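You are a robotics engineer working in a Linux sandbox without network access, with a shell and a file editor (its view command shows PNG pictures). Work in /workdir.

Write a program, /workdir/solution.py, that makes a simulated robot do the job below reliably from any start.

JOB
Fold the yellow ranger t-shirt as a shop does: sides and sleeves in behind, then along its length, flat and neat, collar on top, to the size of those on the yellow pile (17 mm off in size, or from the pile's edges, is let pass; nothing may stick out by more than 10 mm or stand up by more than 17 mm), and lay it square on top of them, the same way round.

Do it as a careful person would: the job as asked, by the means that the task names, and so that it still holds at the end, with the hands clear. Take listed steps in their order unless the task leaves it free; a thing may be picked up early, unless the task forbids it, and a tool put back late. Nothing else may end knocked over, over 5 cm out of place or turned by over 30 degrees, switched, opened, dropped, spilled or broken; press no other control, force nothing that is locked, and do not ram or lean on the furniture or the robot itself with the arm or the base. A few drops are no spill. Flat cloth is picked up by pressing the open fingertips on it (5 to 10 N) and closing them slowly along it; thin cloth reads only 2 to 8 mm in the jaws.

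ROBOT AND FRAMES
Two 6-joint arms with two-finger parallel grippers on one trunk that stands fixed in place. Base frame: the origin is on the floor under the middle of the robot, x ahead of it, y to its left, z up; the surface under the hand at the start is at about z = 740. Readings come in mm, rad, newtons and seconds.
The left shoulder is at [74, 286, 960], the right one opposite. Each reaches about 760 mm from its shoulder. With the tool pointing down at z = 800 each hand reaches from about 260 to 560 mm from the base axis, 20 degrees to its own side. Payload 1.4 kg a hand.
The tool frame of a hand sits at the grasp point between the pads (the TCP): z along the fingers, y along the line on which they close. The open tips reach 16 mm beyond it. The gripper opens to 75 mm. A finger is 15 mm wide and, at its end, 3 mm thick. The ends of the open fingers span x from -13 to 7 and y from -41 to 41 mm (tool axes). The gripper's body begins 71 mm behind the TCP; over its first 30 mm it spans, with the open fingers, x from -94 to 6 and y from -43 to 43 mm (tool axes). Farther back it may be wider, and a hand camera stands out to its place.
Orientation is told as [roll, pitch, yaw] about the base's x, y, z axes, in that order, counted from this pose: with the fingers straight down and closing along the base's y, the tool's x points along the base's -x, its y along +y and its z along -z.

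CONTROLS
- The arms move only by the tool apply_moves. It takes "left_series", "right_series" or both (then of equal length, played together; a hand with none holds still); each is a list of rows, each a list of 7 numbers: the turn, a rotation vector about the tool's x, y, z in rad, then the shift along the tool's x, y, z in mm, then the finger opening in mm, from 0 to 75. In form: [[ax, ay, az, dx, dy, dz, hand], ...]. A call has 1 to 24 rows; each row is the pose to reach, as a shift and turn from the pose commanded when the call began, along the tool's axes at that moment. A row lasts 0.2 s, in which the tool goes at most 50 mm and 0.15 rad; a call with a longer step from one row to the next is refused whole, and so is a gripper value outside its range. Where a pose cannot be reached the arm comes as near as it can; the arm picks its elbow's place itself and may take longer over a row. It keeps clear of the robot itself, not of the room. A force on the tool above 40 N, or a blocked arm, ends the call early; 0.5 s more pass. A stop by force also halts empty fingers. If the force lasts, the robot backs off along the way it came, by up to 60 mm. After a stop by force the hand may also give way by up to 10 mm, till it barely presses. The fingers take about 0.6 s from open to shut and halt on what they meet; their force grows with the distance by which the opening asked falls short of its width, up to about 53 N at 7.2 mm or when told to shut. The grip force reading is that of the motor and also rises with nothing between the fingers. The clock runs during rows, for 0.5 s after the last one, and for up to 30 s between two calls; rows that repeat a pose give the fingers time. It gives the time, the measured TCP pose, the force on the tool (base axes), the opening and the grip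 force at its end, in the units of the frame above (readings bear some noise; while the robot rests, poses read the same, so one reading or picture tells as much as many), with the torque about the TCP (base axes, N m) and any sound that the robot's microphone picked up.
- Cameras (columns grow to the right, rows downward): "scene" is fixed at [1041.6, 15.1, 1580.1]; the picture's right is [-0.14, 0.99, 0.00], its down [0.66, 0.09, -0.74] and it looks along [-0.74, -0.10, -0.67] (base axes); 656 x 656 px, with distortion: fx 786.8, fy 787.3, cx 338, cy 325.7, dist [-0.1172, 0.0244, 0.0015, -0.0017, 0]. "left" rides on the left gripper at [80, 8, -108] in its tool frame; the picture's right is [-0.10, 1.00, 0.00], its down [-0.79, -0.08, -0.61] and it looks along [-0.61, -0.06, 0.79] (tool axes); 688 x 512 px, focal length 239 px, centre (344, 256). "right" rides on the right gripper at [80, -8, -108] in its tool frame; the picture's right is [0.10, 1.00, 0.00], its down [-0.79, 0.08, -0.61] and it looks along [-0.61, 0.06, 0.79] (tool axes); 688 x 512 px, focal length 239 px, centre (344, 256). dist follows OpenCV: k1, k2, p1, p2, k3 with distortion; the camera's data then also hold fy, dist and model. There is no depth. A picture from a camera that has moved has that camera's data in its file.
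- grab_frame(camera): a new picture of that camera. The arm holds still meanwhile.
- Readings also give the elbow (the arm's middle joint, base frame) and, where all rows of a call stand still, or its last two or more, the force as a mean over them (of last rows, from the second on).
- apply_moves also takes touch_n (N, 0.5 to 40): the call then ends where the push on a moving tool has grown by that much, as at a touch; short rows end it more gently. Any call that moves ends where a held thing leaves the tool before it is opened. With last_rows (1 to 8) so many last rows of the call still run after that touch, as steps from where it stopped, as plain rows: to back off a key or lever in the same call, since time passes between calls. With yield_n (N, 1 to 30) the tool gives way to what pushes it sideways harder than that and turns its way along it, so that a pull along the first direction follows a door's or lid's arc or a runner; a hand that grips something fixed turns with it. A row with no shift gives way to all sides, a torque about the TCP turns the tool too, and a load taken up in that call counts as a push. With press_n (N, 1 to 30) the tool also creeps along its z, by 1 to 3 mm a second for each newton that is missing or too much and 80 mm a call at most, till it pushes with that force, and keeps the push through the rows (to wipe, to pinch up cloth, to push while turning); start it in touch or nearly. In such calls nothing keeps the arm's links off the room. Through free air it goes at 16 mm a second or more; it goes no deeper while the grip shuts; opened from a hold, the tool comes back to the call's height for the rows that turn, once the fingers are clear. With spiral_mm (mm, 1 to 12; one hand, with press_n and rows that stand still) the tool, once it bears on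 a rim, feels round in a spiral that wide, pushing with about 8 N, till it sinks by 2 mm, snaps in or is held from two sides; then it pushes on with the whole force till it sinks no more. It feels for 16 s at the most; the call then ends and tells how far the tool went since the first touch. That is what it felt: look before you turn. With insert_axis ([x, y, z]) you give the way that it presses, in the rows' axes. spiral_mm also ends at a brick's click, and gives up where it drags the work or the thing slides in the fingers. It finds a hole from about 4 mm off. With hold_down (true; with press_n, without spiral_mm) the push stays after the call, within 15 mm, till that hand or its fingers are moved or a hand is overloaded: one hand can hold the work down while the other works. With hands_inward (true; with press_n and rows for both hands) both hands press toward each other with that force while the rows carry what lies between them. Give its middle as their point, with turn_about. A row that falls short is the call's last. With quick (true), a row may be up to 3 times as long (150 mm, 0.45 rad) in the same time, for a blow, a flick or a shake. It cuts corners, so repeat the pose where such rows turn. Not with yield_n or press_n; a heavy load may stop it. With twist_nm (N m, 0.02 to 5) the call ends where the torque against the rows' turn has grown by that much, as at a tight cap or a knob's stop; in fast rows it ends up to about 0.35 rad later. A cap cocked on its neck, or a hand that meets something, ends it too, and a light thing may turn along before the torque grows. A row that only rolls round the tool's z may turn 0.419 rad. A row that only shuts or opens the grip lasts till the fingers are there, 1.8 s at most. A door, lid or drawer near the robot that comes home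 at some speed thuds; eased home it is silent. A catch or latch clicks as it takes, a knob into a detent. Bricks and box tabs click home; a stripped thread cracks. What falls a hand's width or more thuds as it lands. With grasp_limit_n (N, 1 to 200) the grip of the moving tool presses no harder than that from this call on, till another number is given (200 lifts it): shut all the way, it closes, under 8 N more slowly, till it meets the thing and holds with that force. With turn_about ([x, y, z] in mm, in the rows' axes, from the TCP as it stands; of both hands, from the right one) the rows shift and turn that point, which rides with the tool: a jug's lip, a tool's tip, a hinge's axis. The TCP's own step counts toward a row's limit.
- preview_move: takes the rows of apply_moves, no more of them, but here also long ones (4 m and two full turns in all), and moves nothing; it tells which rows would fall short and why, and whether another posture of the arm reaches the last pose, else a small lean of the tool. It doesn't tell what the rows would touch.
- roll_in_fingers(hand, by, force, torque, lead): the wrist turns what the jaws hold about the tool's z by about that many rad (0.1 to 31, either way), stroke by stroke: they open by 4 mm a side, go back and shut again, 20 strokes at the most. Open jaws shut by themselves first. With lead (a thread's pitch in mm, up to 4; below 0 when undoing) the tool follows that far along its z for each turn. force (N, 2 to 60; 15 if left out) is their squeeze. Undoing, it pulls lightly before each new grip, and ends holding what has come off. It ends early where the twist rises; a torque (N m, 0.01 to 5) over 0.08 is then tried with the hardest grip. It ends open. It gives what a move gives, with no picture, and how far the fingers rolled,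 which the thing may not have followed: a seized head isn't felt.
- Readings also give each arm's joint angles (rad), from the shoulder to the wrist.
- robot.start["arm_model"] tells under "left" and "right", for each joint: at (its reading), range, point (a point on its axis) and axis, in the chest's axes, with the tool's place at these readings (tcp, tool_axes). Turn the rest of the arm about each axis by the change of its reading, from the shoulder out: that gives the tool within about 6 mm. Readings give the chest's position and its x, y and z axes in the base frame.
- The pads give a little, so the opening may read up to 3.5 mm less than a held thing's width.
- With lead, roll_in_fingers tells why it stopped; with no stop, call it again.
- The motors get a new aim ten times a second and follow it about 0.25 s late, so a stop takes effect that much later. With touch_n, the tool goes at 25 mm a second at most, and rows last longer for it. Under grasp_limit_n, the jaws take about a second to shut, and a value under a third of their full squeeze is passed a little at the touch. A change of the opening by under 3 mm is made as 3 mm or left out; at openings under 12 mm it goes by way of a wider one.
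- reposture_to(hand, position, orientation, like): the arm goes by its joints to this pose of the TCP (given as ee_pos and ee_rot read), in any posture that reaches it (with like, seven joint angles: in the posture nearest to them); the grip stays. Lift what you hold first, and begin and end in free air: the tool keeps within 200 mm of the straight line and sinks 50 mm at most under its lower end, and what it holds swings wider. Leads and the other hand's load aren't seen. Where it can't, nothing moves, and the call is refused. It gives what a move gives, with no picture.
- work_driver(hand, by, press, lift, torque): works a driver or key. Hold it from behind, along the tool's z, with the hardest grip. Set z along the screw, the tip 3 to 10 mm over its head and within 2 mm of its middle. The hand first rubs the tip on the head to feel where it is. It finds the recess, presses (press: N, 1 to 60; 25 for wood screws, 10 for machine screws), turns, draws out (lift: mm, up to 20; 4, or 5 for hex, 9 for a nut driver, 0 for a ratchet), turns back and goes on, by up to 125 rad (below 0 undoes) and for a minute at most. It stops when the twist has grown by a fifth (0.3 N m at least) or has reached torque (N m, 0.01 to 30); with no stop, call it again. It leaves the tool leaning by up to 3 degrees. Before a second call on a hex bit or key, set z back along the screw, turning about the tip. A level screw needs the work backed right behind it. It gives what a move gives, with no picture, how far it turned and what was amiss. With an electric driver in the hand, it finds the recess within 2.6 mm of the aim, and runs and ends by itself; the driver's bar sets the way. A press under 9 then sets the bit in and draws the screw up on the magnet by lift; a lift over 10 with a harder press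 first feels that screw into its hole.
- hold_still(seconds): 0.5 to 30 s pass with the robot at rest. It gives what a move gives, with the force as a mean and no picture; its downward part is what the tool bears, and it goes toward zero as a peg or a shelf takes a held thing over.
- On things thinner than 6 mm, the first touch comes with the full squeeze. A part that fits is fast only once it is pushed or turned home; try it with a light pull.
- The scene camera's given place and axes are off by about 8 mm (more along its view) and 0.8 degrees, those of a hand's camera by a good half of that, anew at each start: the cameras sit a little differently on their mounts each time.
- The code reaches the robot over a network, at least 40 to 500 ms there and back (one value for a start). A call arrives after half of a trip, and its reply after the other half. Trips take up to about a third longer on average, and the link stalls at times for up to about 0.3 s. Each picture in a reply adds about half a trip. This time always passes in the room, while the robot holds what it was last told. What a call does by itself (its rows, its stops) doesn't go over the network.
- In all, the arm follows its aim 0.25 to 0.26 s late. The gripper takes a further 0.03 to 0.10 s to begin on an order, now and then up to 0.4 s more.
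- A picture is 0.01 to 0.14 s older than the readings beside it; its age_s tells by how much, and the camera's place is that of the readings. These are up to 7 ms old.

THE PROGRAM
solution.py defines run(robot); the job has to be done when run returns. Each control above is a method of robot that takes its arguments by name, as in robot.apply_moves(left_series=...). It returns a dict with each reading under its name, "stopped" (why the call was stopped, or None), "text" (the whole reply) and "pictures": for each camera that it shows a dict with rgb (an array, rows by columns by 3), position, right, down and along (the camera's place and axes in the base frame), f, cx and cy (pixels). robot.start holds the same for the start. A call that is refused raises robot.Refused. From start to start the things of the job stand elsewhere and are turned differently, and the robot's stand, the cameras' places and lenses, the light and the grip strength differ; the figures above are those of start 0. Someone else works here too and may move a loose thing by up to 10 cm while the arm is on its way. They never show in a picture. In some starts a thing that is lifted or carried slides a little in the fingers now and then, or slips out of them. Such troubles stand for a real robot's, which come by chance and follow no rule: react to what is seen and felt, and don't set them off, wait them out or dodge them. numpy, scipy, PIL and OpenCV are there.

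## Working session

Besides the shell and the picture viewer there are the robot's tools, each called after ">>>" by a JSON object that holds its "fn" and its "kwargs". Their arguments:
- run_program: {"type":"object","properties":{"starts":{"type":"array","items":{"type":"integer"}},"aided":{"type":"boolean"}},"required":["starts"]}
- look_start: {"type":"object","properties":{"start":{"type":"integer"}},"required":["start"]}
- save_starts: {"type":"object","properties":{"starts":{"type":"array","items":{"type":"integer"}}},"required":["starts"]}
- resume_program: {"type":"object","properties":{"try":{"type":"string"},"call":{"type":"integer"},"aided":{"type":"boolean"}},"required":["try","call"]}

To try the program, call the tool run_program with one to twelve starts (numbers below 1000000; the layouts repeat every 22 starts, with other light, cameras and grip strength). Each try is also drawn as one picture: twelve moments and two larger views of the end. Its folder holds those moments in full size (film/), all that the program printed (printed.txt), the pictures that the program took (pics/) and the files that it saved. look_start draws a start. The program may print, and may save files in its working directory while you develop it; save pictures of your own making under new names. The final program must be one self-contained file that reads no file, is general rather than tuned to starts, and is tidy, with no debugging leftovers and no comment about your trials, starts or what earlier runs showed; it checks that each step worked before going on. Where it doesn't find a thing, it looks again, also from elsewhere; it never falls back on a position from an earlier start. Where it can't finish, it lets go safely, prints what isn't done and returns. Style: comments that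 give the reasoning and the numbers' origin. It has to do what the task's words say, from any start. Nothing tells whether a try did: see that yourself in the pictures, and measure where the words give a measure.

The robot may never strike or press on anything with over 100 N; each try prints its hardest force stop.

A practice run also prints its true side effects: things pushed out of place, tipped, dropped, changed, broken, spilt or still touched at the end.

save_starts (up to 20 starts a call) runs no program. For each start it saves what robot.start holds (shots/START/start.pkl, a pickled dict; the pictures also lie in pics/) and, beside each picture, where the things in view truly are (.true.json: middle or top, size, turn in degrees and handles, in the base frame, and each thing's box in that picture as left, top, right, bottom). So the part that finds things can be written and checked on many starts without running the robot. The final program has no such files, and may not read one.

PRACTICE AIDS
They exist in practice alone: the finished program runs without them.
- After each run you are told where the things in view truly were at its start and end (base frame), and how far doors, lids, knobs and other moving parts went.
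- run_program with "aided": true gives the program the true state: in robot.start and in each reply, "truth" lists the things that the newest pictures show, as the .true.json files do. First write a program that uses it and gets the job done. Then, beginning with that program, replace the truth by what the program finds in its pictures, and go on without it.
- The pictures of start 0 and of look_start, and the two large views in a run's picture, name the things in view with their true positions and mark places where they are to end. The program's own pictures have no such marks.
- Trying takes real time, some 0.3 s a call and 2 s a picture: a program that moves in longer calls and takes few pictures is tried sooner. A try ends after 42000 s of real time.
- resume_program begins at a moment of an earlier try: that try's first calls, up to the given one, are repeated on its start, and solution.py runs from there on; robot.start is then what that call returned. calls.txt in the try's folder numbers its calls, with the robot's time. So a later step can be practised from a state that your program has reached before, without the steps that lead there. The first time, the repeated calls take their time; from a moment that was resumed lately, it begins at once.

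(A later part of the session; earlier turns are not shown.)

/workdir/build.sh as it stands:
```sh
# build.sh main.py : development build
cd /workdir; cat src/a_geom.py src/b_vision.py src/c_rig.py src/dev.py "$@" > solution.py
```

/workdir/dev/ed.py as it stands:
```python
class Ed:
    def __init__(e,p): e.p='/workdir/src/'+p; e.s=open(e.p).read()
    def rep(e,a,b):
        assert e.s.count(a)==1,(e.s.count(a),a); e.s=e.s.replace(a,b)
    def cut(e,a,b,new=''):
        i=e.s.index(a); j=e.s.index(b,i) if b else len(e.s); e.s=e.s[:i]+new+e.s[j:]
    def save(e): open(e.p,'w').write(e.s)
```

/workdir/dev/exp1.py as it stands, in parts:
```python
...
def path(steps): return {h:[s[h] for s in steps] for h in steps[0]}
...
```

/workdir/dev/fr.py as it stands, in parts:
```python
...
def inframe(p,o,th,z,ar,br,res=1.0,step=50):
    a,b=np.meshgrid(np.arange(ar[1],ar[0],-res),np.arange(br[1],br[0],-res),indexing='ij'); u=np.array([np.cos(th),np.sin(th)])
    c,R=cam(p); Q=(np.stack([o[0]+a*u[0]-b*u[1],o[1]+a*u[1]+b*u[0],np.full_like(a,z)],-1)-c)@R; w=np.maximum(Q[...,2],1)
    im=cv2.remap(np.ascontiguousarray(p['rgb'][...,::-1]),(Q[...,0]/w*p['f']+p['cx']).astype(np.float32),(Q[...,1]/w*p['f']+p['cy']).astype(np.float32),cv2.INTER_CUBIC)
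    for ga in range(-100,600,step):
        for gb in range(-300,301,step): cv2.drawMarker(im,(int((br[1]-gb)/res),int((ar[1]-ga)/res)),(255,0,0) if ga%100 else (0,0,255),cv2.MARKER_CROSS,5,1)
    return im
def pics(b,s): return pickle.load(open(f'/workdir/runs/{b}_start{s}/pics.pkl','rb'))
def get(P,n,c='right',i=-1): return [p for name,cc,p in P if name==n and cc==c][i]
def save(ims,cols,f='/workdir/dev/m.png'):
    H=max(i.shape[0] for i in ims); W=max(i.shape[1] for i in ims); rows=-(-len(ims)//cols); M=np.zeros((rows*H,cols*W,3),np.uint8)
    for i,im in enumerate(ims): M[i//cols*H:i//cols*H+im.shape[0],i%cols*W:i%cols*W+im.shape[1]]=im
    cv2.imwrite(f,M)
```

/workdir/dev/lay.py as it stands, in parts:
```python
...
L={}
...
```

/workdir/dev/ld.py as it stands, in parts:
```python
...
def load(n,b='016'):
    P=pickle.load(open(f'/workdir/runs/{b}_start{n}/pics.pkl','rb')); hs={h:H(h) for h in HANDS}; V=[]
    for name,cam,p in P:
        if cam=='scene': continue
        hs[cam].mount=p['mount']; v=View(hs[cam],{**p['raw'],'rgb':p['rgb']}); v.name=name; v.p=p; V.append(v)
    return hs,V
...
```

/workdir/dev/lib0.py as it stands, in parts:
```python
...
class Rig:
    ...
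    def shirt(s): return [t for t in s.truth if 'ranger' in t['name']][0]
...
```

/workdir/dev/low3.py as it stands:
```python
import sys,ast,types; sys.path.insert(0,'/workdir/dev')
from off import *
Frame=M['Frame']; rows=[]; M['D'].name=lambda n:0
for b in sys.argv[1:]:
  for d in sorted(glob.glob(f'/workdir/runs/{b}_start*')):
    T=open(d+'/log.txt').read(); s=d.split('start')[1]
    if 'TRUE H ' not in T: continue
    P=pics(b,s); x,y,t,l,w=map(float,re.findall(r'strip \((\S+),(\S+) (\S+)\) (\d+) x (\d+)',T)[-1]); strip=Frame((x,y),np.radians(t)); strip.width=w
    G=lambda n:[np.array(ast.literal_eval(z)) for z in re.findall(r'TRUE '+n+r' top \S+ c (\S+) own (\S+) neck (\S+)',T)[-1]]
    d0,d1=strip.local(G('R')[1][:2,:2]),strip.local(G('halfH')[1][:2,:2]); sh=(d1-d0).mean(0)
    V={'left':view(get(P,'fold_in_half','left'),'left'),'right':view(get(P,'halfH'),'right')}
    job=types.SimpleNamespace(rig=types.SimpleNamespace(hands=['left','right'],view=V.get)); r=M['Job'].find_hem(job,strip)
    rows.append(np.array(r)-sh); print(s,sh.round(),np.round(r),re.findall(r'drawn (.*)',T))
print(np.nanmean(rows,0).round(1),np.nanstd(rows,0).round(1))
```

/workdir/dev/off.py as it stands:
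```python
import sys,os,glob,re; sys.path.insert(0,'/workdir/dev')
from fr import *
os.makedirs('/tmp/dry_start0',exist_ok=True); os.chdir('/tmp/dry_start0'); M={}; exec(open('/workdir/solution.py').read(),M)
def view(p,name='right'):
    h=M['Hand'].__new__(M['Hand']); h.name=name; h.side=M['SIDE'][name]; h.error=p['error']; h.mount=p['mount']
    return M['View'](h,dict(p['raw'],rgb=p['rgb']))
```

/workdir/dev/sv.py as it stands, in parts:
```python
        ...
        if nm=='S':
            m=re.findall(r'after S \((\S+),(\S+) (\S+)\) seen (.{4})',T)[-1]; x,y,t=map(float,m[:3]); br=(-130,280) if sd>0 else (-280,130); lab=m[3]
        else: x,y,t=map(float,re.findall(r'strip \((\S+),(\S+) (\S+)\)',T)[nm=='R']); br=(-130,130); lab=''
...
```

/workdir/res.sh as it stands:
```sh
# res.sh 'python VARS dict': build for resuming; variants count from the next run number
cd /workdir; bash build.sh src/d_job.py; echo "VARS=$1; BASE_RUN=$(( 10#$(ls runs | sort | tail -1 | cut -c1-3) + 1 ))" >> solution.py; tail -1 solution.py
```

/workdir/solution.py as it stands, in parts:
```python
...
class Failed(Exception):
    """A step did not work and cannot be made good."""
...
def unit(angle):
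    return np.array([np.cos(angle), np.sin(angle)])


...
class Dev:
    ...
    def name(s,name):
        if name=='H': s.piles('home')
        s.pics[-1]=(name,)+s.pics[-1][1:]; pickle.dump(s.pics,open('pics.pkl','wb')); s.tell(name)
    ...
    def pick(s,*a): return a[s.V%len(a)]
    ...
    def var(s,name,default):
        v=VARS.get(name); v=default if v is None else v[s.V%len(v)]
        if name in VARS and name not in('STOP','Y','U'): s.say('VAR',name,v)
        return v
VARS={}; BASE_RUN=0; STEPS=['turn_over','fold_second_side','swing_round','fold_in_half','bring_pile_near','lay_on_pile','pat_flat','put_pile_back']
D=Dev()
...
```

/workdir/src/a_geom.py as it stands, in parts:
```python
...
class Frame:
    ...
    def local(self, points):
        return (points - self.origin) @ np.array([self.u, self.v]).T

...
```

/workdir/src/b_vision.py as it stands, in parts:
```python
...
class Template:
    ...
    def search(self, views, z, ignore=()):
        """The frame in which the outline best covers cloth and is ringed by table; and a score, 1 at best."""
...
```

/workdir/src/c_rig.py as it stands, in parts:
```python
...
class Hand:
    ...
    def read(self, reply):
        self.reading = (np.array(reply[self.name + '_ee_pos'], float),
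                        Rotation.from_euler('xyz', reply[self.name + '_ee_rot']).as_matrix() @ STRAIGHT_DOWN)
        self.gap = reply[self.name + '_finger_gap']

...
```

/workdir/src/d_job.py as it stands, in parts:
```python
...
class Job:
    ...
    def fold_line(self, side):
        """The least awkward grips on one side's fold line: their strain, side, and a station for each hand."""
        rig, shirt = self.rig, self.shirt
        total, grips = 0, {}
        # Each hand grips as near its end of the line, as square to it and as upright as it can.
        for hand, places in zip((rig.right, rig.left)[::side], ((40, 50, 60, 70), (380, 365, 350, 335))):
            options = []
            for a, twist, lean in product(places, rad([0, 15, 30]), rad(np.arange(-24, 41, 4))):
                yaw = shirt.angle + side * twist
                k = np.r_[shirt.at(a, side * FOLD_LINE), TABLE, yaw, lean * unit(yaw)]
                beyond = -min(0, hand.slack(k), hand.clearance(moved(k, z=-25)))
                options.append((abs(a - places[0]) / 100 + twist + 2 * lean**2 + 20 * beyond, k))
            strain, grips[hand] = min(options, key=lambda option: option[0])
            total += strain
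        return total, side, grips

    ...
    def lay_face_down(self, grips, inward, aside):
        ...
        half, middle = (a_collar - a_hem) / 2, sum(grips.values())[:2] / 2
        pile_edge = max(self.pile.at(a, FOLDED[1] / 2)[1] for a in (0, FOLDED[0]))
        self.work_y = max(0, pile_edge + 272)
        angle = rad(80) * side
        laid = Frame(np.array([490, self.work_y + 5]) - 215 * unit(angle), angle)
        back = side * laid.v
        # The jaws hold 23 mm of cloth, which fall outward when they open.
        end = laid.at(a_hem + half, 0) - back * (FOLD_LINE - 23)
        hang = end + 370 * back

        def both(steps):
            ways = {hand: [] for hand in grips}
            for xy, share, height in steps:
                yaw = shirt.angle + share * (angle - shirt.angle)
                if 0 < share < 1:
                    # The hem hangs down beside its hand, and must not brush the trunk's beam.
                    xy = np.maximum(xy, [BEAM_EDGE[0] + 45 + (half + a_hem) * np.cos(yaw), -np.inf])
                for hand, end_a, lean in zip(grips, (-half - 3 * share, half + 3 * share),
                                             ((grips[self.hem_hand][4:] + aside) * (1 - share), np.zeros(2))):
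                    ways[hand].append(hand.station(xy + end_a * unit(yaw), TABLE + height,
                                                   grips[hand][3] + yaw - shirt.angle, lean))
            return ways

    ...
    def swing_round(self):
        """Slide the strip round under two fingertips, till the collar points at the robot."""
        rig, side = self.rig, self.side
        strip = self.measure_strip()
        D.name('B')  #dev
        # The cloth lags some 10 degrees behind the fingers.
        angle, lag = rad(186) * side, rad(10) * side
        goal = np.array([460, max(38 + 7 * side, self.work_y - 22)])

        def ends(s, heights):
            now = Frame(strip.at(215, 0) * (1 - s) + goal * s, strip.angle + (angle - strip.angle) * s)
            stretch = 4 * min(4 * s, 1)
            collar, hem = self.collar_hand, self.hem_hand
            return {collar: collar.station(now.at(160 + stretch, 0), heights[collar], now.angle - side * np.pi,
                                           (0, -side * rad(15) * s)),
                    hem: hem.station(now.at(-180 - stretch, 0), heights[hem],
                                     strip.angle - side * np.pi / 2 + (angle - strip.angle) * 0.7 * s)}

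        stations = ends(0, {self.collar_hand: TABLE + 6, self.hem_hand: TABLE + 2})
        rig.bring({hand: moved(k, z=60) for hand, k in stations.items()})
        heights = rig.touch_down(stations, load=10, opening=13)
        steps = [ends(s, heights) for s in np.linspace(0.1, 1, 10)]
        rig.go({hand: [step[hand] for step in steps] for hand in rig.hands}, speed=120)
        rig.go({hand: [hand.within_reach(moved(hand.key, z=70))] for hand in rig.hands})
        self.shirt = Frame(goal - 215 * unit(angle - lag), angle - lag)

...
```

```bash
cd /workdir; cat dev/sh.py; ls runs/046_start5887/film; python3 dev/sh.py 4 046
```

```text
import sys,glob,re; sys.path.insert(0,'/workdir/dev')
from fr import *
# shoulders before H (seen as the robot does: left hand on the left, collar down) and after H
ims=[]; R=[]
for a in sys.argv[2:]: R+=[a.split(':')] if ':' in a else [(a,d.split('start')[1]) for d in sorted(glob.glob(f'/workdir/runs/{a}_start*'))]
for b,s in R:
    P=pics(b,s); T=open(f'/workdir/runs/{b}_start{s}/log.txt').read()
    if 'packet (' not in T: continue
    x,y,t=map(float,re.findall(r'strip \((\S+),(\S+) (\S+)\)',T)[-1]); U=T[T.index('STATE fold_in_half'):]; res=0.9
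    A=inframe(get(P,'R'),(x,y),np.radians(t),748,(360,465),(-115,115),res,1000)[:,::-1].copy()
    for bb in(-78,78): cv2.drawMarker(A,(int((115+bb)/res),int((465-425)/res)),(255,0,0),cv2.MARKER_CROSS,7,1)
    x,y,t=map(float,re.findall(r'packet \((-?\d+),(-?\d+) (\S+)\)',T)[-1])
    B=inframe(get(P,'H'),(x,y),np.radians(t),755,(130,245),(-115,115),res,1000)[:,::-1]
    im=np.vstack([A[:,::-1],B[:,::-1]]); im=np.clip(im*(170/np.median(im[...,2])),0,255).astype(np.uint8)
    e=re.findall(r'edge (.)\S+ (\S+)',U); cv2.putText(im,s+' s'+re.search(r' side (-?1)',T)[1]+' '+' '.join(h+(v if v=='None' else str(round(float(v)))) for h,v in e),(3,12),0,0.42,(0,0,255),1); ims.append(im)
save(ims,int(sys.argv[1]))
00_0s.png
01_17s.png
02_39s.png
03_58s.png
04_69s.png
05_86s.png
06_112s.png
07_136s.png
08_162s.png
09_190s.png
10_223s.png
11_250s.png
```

View /workdir/dev/m.png

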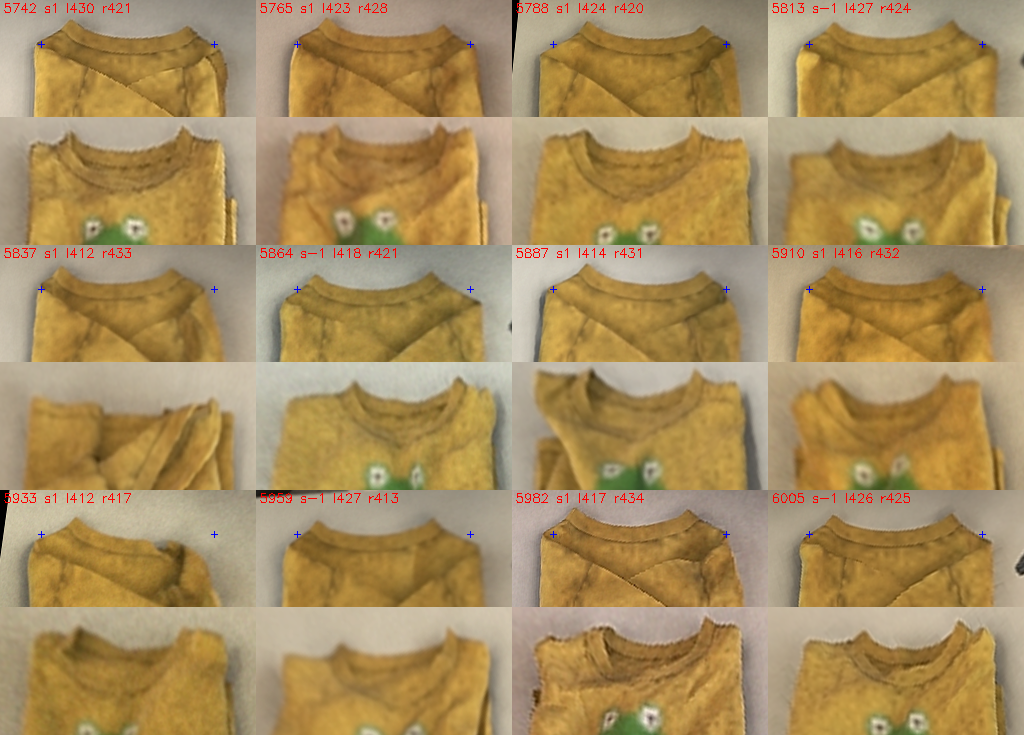

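```bash
cd /workdir; for b in 044 045 046; do stat -c '%y %n' runs/${b}_start*/log.txt | sort | sed -n '1p;$p' | cut -c1-19,36-; done; stat -c '%y %n' solution.py dev/low3.py; tail -qn1 runs/046_start*/log.txt | cut -c1-40
```

```text
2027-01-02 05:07:09 runs/044_start5655/log.txt
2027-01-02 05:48:56 runs/044_start5657/log.txt
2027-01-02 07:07:18 runs/045_start5733/log.txt
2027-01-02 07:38:36 runs/045_start5678/log.txt
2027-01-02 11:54:34 runs/046_start5788/log.txt
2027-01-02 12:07:09 runs/046_start5959/log.txt
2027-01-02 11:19:01.017316846 +0000 solution.py
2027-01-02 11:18:28.389053639 +0000 dev/low3.py
220.2 w2152 park/jump | r 299,-432,1010 
238.6 w2407 park/jump | r 304,-432,1013 
221.1 w2032 park/jump | r 303,-432,1014 
274.0 w2502 park/jump | r 303,-431,1014 
241.9 w2782 park/jump | r 305,-431,1008 
241.4 w2273 park/jump | r 305,-432,1010 
249.7 w2320 park/jump | r 301,-432,1009 
225.4 w2268 park/jump | r 299,-430,1014 
279.9 w2632 park/jump | r 299,-433,1009 
295.1 w2801 park/jump | r 302,-432,1009 
259.4 w2219 park/jump | r 299,-431,1009 
244.3 w2426 park/jump | r 302,-432,1012 
```

```bash
cd /workdir; cat > dev/cor.py <<'E'
import sys,glob,re; sys.path.insert(0,'/workdir/dev')
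from fr import *
# the first fold's shoulder corner after S, B and R (mirrored so that it is on the right)
ims=[]; R=[]; res=0.8
for a in sys.argv[2:]: R+=[a.split(':')] if ':' in a else [(a,d.split('start')[1]) for d in sorted(glob.glob(f'/workdir/runs/{a}_start*'))]
for b,s in R:
    P=pics(b,s); T=open(f'/workdir/runs/{b}_start{s}/log.txt').read(); sd=int(re.search(r' side (-?1)',T)[1]); row=[]
    for nm in 'SBR':
        p=get(P,nm)
        x,y,t=map(float,re.findall(r'after S \((\S+),(\S+) (\S+)\)',T)[-1] if nm=='S' else re.findall(r'strip \((\S+),(\S+) (\S+)\)',T)[nm=='R'])
        im=inframe(p,(x,y),np.radians(t),746,(300,465),(-110,0) if sd>0 else (0,110),res,1000); im=im[:,::sd].copy()
        row.append(np.clip(im*(170/np.median(im[...,2])),0,255).astype(np.uint8))
    im=np.hstack(row); cv2.putText(im,f'{s} L{int(s)%22} s{sd}',(3,12),0,0.45,(0,0,255),1); ims.append(im)
save(ims,int(sys.argv[1]))
E
python3 dev/cor.py 4 046 045
```

```text
(no output)
```

View /workdir/dev/m.png

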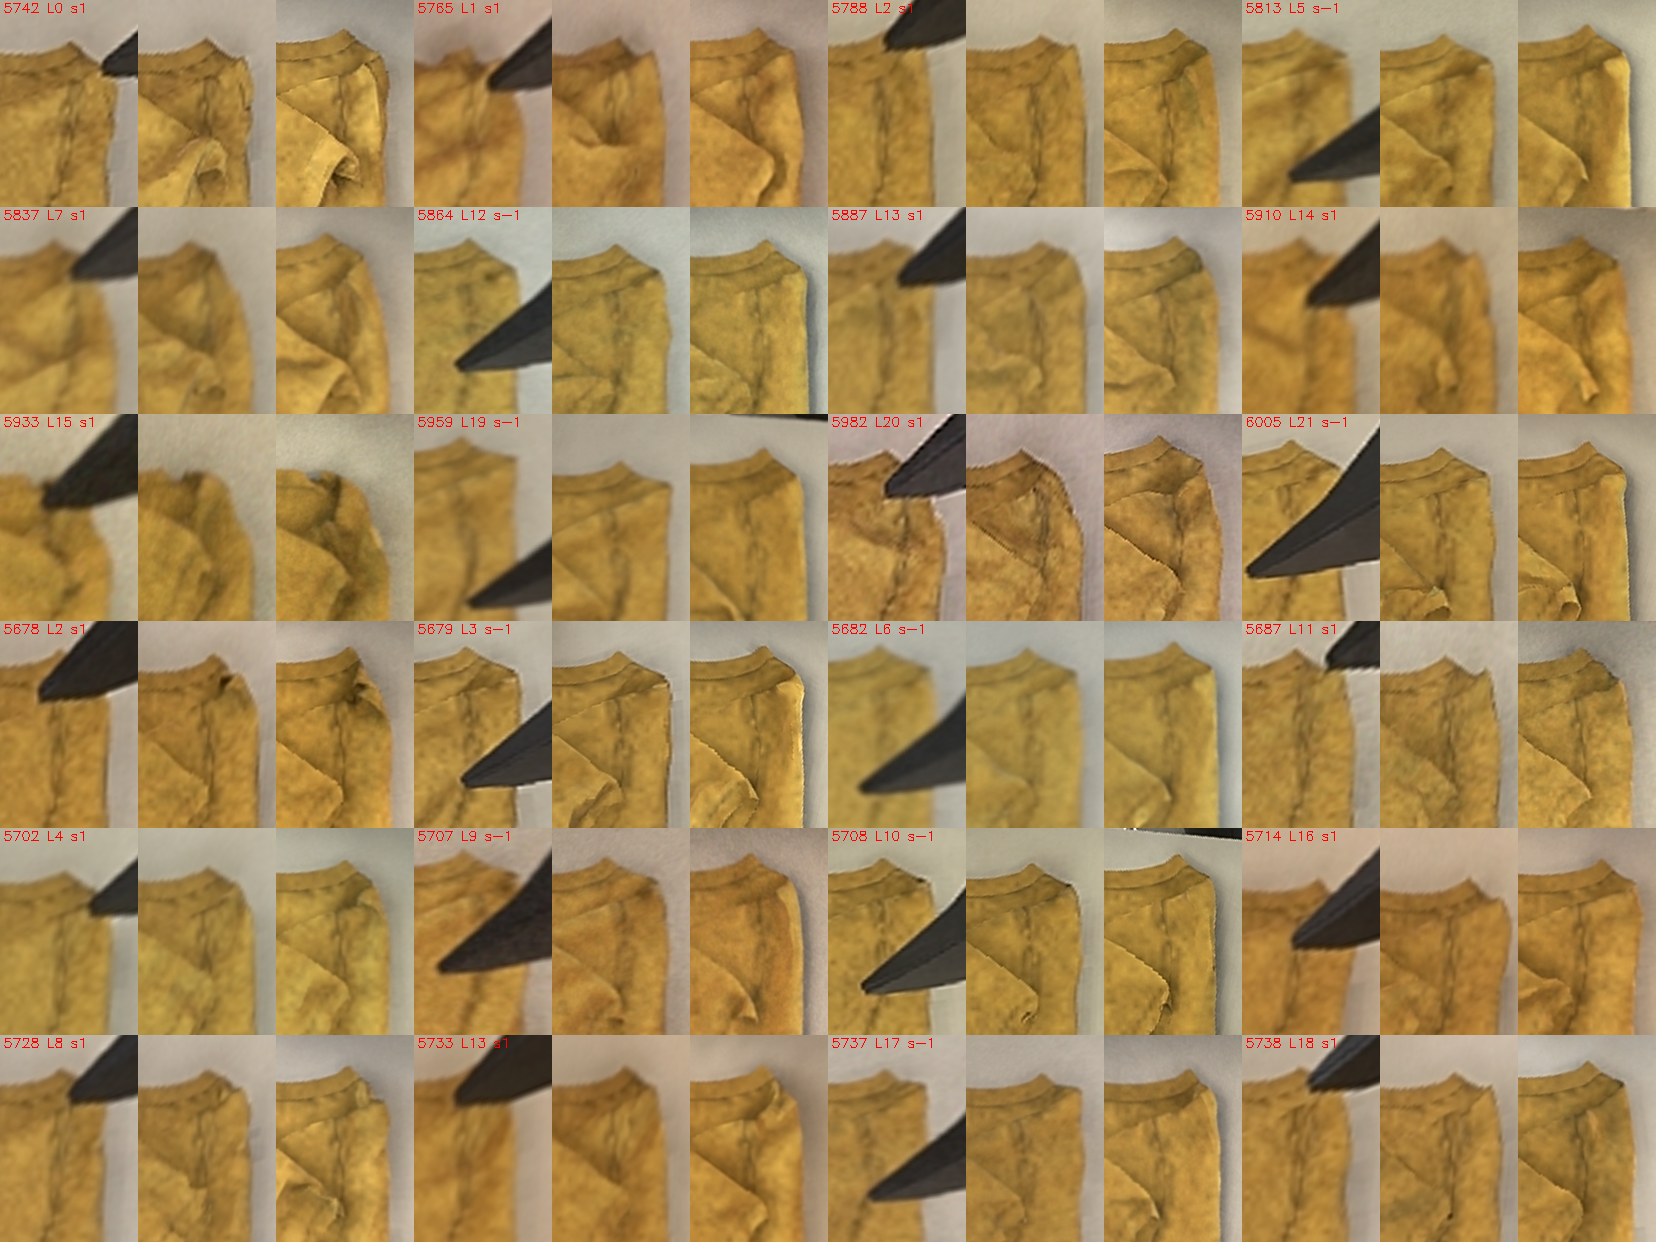

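```bash
cd /workdir; cat dev/lay.py | head -20; cat > /tmp/h.py <<'E'
import sys,re; sys.path.insert(0,'/workdir/dev')
from fr import *
ims=[]
for b,s in [('046',x) for x in '5813 5864 6005 5788 5887 5837 5982 5933'.split()]:
    p=get(pics(b,s),'hangS','scene',0); im=cv2.resize(np.ascontiguousarray(p['rgb'][:420,:,::-1]),None,fx=0.63,fy=0.63,interpolation=cv2.INTER_AREA); cv2.putText(im,s,(3,15),0,0.6,(0,0,255),1); ims.append(im)
save(ims,4)
E
python3 /tmp/h.py
cat > dev/sides.py <<'E'
import sys,pickle,types; sys.path.insert(0,'/workdir/dev')
from off import *
from lay import L
for n in range(22):
    st=pickle.load(open(f'/workdir/shots/{n}/start.pkl','rb')); job=M['Job'].__new__(M['Job']); job.rig=M['Rig'](types.SimpleNamespace(start=st)); job.shirt=M['Frame'](L[n][0],L[n][1]); out=[]
    for sd in(1,-1):
        t,_,g=job.fold_line(sd); out.append('%5.2f '%t+' '.join('a%3d tw%2d ln%3d'%(job.shirt.local(k[:2])[0].round(),round(abs(np.degrees(k[3]-job.shirt.angle))),round(np.degrees(k[4:]@M['unit'](k[3])))) for k in g.values()))
    print('L%2d'%n,job.shirt,*out,sep=' | ')
E
python3 dev/sides.py
```

```text
import json,numpy as np
L={}
for n in range(22):
    T={}
    for k in (n,n+22):
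      for c in('scene','left','right'):
        try:
            for t in json.load(open(f'/workdir/shots/{k}/pics/000_{c}.true.json'))['things']: T[str(t['centre'])]=t
        except FileNotFoundError: pass
    P=[t for t in T.values() if 'folded' in t['name']]; t=[t for t in T.values() if 'ranger' in t['name']][0]
    oc=np.array(t['own_corners'])[:,:2]; hem=(oc[0]+oc[1])/2; u=np.array(t['neck'][:2])-hem
    p=max(P,key=lambda t:t['centre'][2]) if P else None
    L[n]=(hem,np.arctan2(u[1],u[0]),p and np.array(p['centre'][:2]),p and np.radians(p['yaw']+90),[x['name'] for x in T.values() if 'shirt' not in x['name']])
if __name__=='__main__':
    for n,(h,th,pc,pt,o) in L.items(): print(n,h.round(),round(np.degrees(th)),pc,pt and round(np.degrees(pt)),o)
L 0 | (200,-104 4.8) |  0.72 a 40 tw 0 ln-20 a380 tw 0 ln 28 |  2.55 a 70 tw30 ln 12 a380 tw 0 ln 16
L 1 | (268,-91 11.7) |  0.62 a 40 tw 0 ln  0 a380 tw 0 ln 32 |  1.39 a 40 tw15 ln 24 a365 tw 0 ln 32
L 2 | (182,-16 -5.7) |  0.59 a 40 tw 0 ln-20 a380 tw 0 ln 24 |  0.65 a 50 tw 0 ln-20 a380 tw 0 ln  8
L 3 | (212,91 -7.7) |  1.53 a 70 tw30 ln 16 a380 tw 0 ln 20 |  0.51 a 40 tw 0 ln-16 a380 tw 0 ln 24
L 4 | (190,-96 1.3) |  0.72 a 40 tw 0 ln-20 a380 tw 0 ln 28 |  2.82 a 70 tw 0 ln  4 a380 tw 0 ln 12
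L 5 | (224,20 -11.6) |  0.62 a 40 tw 0 ln  0 a380 tw 0 ln 32 |  0.31 a 40 tw 0 ln-16 a380 tw 0 ln 16
L 6 | (175,-6 1.8) |  0.53 a 60 tw 0 ln-20 a380 tw 0 ln 12 |  0.50 a 50 tw 0 ln-20 a380 tw 0 ln 16
L 7 | (295,-111 14.8) |  0.92 a 40 tw 0 ln  0 a350 tw 0 ln 32 |  2.19 a 40 tw30 ln 28 a335 tw 0 ln 32
L 8 | (262,22 7.5) |  0.35 a 40 tw 0 ln  0 a380 tw 0 ln 24 |  1.07 a 40 tw 0 ln  0 a335 tw 0 ln 32
L 9 | (267,45 -16.6) |  1.08 a 40 tw 0 ln  4 a335 tw 0 ln 32 |  0.24 a 40 tw 0 ln  0 a380 tw 0 ln 20
L10 | (312,-70 -10.2) |  5.19 a 40 tw 0 ln  0 a335 tw 0 ln 40 |  0.87 a 40 tw 0 ln 20 a380 tw 0 ln 32
L11 | (289,31 15.6) |  0.36 a 40 tw 0 ln  4 a380 tw 0 ln 24 |  2.80 a 40 tw 0 ln  0 a335 tw 0 ln 40
L12 | (198,123 -3.2) |  3.12 a 70 tw30 ln 16 a380 tw 0 ln 16 |  0.87 a 40 tw 0 ln-20 a380 tw 0 ln 32
L13 | (269,-32 11.1) |  0.48 a 40 tw 0 ln  0 a380 tw 0 ln 28 |  0.94 a 40 tw 0 ln  0 a365 tw 0 ln 36
L14 | (310,50 11.1) |  0.78 a 40 tw 0 ln 16 a380 tw 0 ln 32 |  4.25 a 40 tw 0 ln  0 a335 tw 0 ln 40
L15 | (186,-146 2.6) |  0.97 a 50 tw 0 ln-20 a380 tw 0 ln 32 |  3.79 a 40 tw15 ln 20 a380 tw 0 ln 12
L16 | (252,86 10.5) |  0.98 a 50 tw30 ln 16 a380 tw 0 ln 16 |  1.42 a 40 tw 0 ln  0 a335 tw 0 ln 40
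L17 | (222,24 -4.1) |  0.52 a 40 tw 0 ln -8 a380 tw 0 ln 28 |  0.44 a 40 tw 0 ln-12 a380 tw 0 ln 24
L18 | (220,-58 16.2) |  0.33 a 40 tw 0 ln-20 a380 tw 0 ln 12 |  0.62 a 40 tw 0 ln  0 a380 tw 0 ln 32
L19 | (310,-32 -4.9) |  1.50 a 40 tw 0 ln  0 a335 tw 0 ln 40 |  1.01 a 40 tw 0 ln 12 a350 tw 0 ln 32
L20 | (283,-216 25.9) |  0.77 a 40 tw 0 ln  0 a365 tw 0 ln 32 |  9.79 a 70 tw30 ln 40 a365 tw 0 ln 32
L21 | (183,62 3.0) |  2.00 a 50 tw 0 ln-12 a380 tw 0 ln  8 |  0.72 a 40 tw 0 ln-20 a380 tw 0 ln 28
```

View /workdir/dev/m.png

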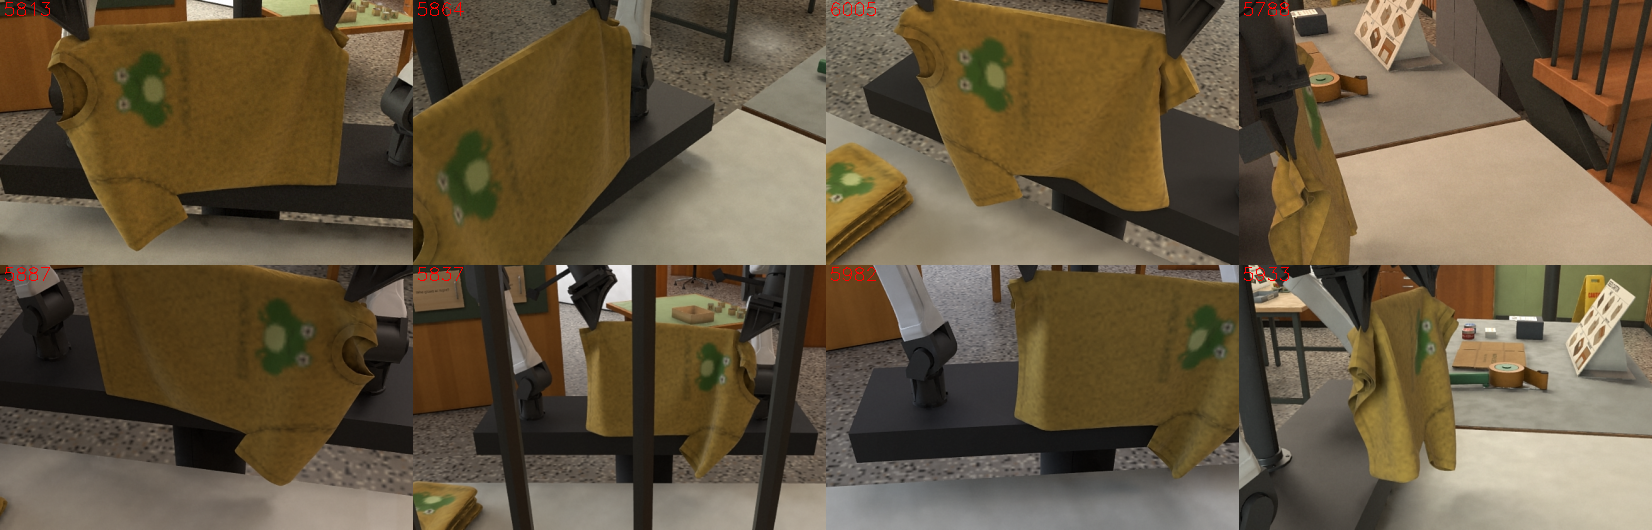

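```bash
cd /workdir; cp src/d_job.py src/d_job_046.py; cat > /tmp/e3.py <<'E'
import sys; sys.path.insert(0,'/workdir/dev')
from ed import Ed
e=Ed('d_job.py')
e.rep('''        for hand, places in zip((rig.right, rig.left)[::side], ((40, 50, 60, 70), (380, 365, 350, 335))):''',
'''        ends, weight = (380, 365, 350, 335), 100
        if VARS.get('K') and D.pick(*VARS['K'])[1]: ends, weight = (398, 388, 378, 365, 350, 335), 35  #dev
        for hand, places in zip((rig.right, rig.left)[::side], ((40, 50, 60, 70), ends)):''')
e.rep('abs(a - places[0]) / 100 + twist','abs(a - places[0]) / (weight if a > 100 else 100) + twist')
e.rep('''        hang = end + 370 * back
''','''        hang = end + 370 * back
        kept = grips[self.collar_hand][4:] @ shirt.u
        kept *= D.var('K', (1, 0))[0]  #dev
''')
e.rep('(1 - share), np.zeros(2))):','(1 - share), kept * unit(yaw))):')
e.rep('''        D.name('B')  #dev
''','''        D.name('B')  #dev
        if VARS.get('STOP') == 'B': raise Failed('stop')  #dev
''')
e.save()
E
python3 /tmp/e3.py; bash build.sh src/d_job.py; echo "VARS={'K':[(1,0),(0,1),(1,1)],'STOP':'B'}" >> solution.py
python3 - <<'E'
G={0:[13,7,20,15],1:[13,2,18,1],2:[13,8,11,14]}
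print([22*(273+v)+l for v in G for l in G[v]])
E
timeout 550 python3 dev/fake.py 6019 6021 6051 6064 6029 | cut -c1-400; grep -h " side -\?1" /tmp/dry_start60*/log.txt
```

```text
[6019, 6013, 6026, 6021, 6041, 6030, 6046, 6029, 6063, 6058, 6061, 6064]
Not done: turning the shirt round, folding it along its length, getting at the pile, laying the shirt on the pile, leaving it flat and square. Reason: stop.
-- 6019 t 84 ['38. l -0.19 6 [ 231.  221. 1108.] [80. 40. 11.]', '43. l -0.11 6 [ 243.  219. 1081.] [80. 40. 12.]', 'Faip']
Not done: turning the shirt round, folding it along its length, getting at the pile, laying the shirt on the pile, leaving it flat and square. Reason: stop.
-- 6021 t 85 ['38. l -0.3 4 [ 231.  221. 1108.] [80. 37. 17.]', '43. l -0.27 6 [ 239.  220. 1089.] [80. 43. 15.]', 'Faip']
Not done: turning the shirt round, folding it along its length, getting at the pile, laying the shirt on the pile, leaving it flat and square. Reason: stop.
-- 6051 t 85 ['38. l -0.38 4 [ 234.  239. 1108.] [80. 39. 24.]', '43. l -0.35 6 [ 242.  238. 1089.] [80. 45. 22.]', 'Faip']
Not done: turning the shirt round, folding it along its length, getting at the pile, laying the shirt on the pile, leaving it flat and square. Reason: stop.
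-- 6064 t 84 ['38. l -0.26 4 [ 234.  332. 1108.] [80. 36. 41.]', '43. l -0.12 4 [ 246.  330. 1081.] [80. 29. 39.]', 'Faip']
Not done: turning the shirt round, folding it along its length, getting at the pile, laying the shirt on the pile, leaving it flat and square. Reason: stop.
-- 6029 t 85 ['Faip']
 19.5 w   2 side 1 [(array([ 40., 100.]), array([11.,  0.,  0.])), (array([380., 100.]), array([11., 27.,  5.]))]
 19.5 w   2 side 1 [(array([ 50., 100.]), array([  3., -20.,  -1.])), (array([380., 100.]), array([ 3., 32.,  1.]))]
 19.5 w   2 side 1 [(array([ 40., 100.]), array([12.,  0.,  0.])), (array([398., 100.]), array([12., 35.,  7.]))]
 19.5 w   2 side 1 [(array([ 40., 100.]), array([12.,  0.,  0.])), (array([398., 100.]), array([12., 35.,  7.]))]
 19.5 w   2 side 1 [(array([ 40., 100.]), array([11., 12.,  2.])), (array([398., 100.]), array([11., 35.,  7.]))]
```

```bash
cd /workdir; cat > /tmp/e4.py <<'E'
import sys; sys.path.insert(0,'/workdir/dev')
from ed import Ed
e=Ed('d_job.py')
e.rep('(1 - share), kept * unit(yaw))):','(1 - share), kept * np.clip((350 - height) / 150, 0, 1) * unit(yaw))):')
e.save()
E
python3 /tmp/e4.py; bash build.sh src/d_job.py; echo "VARS={'K':[(1,0),(0,1),(1,1)],'STOP':'B'}" >> solution.py
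timeout 550 python3 dev/fake.py 6019 6021 6026 6064 6061 | cut -c1-400 | grep -v "^Not done"
```

```text
-- 6019 t 84 ['Faip']
-- 6021 t 84 ['Faip']
-- 6026 t 84 ['Faip']
-- 6064 t 84 ['Faip']
-- 6061 t 84 ['Faip']
```

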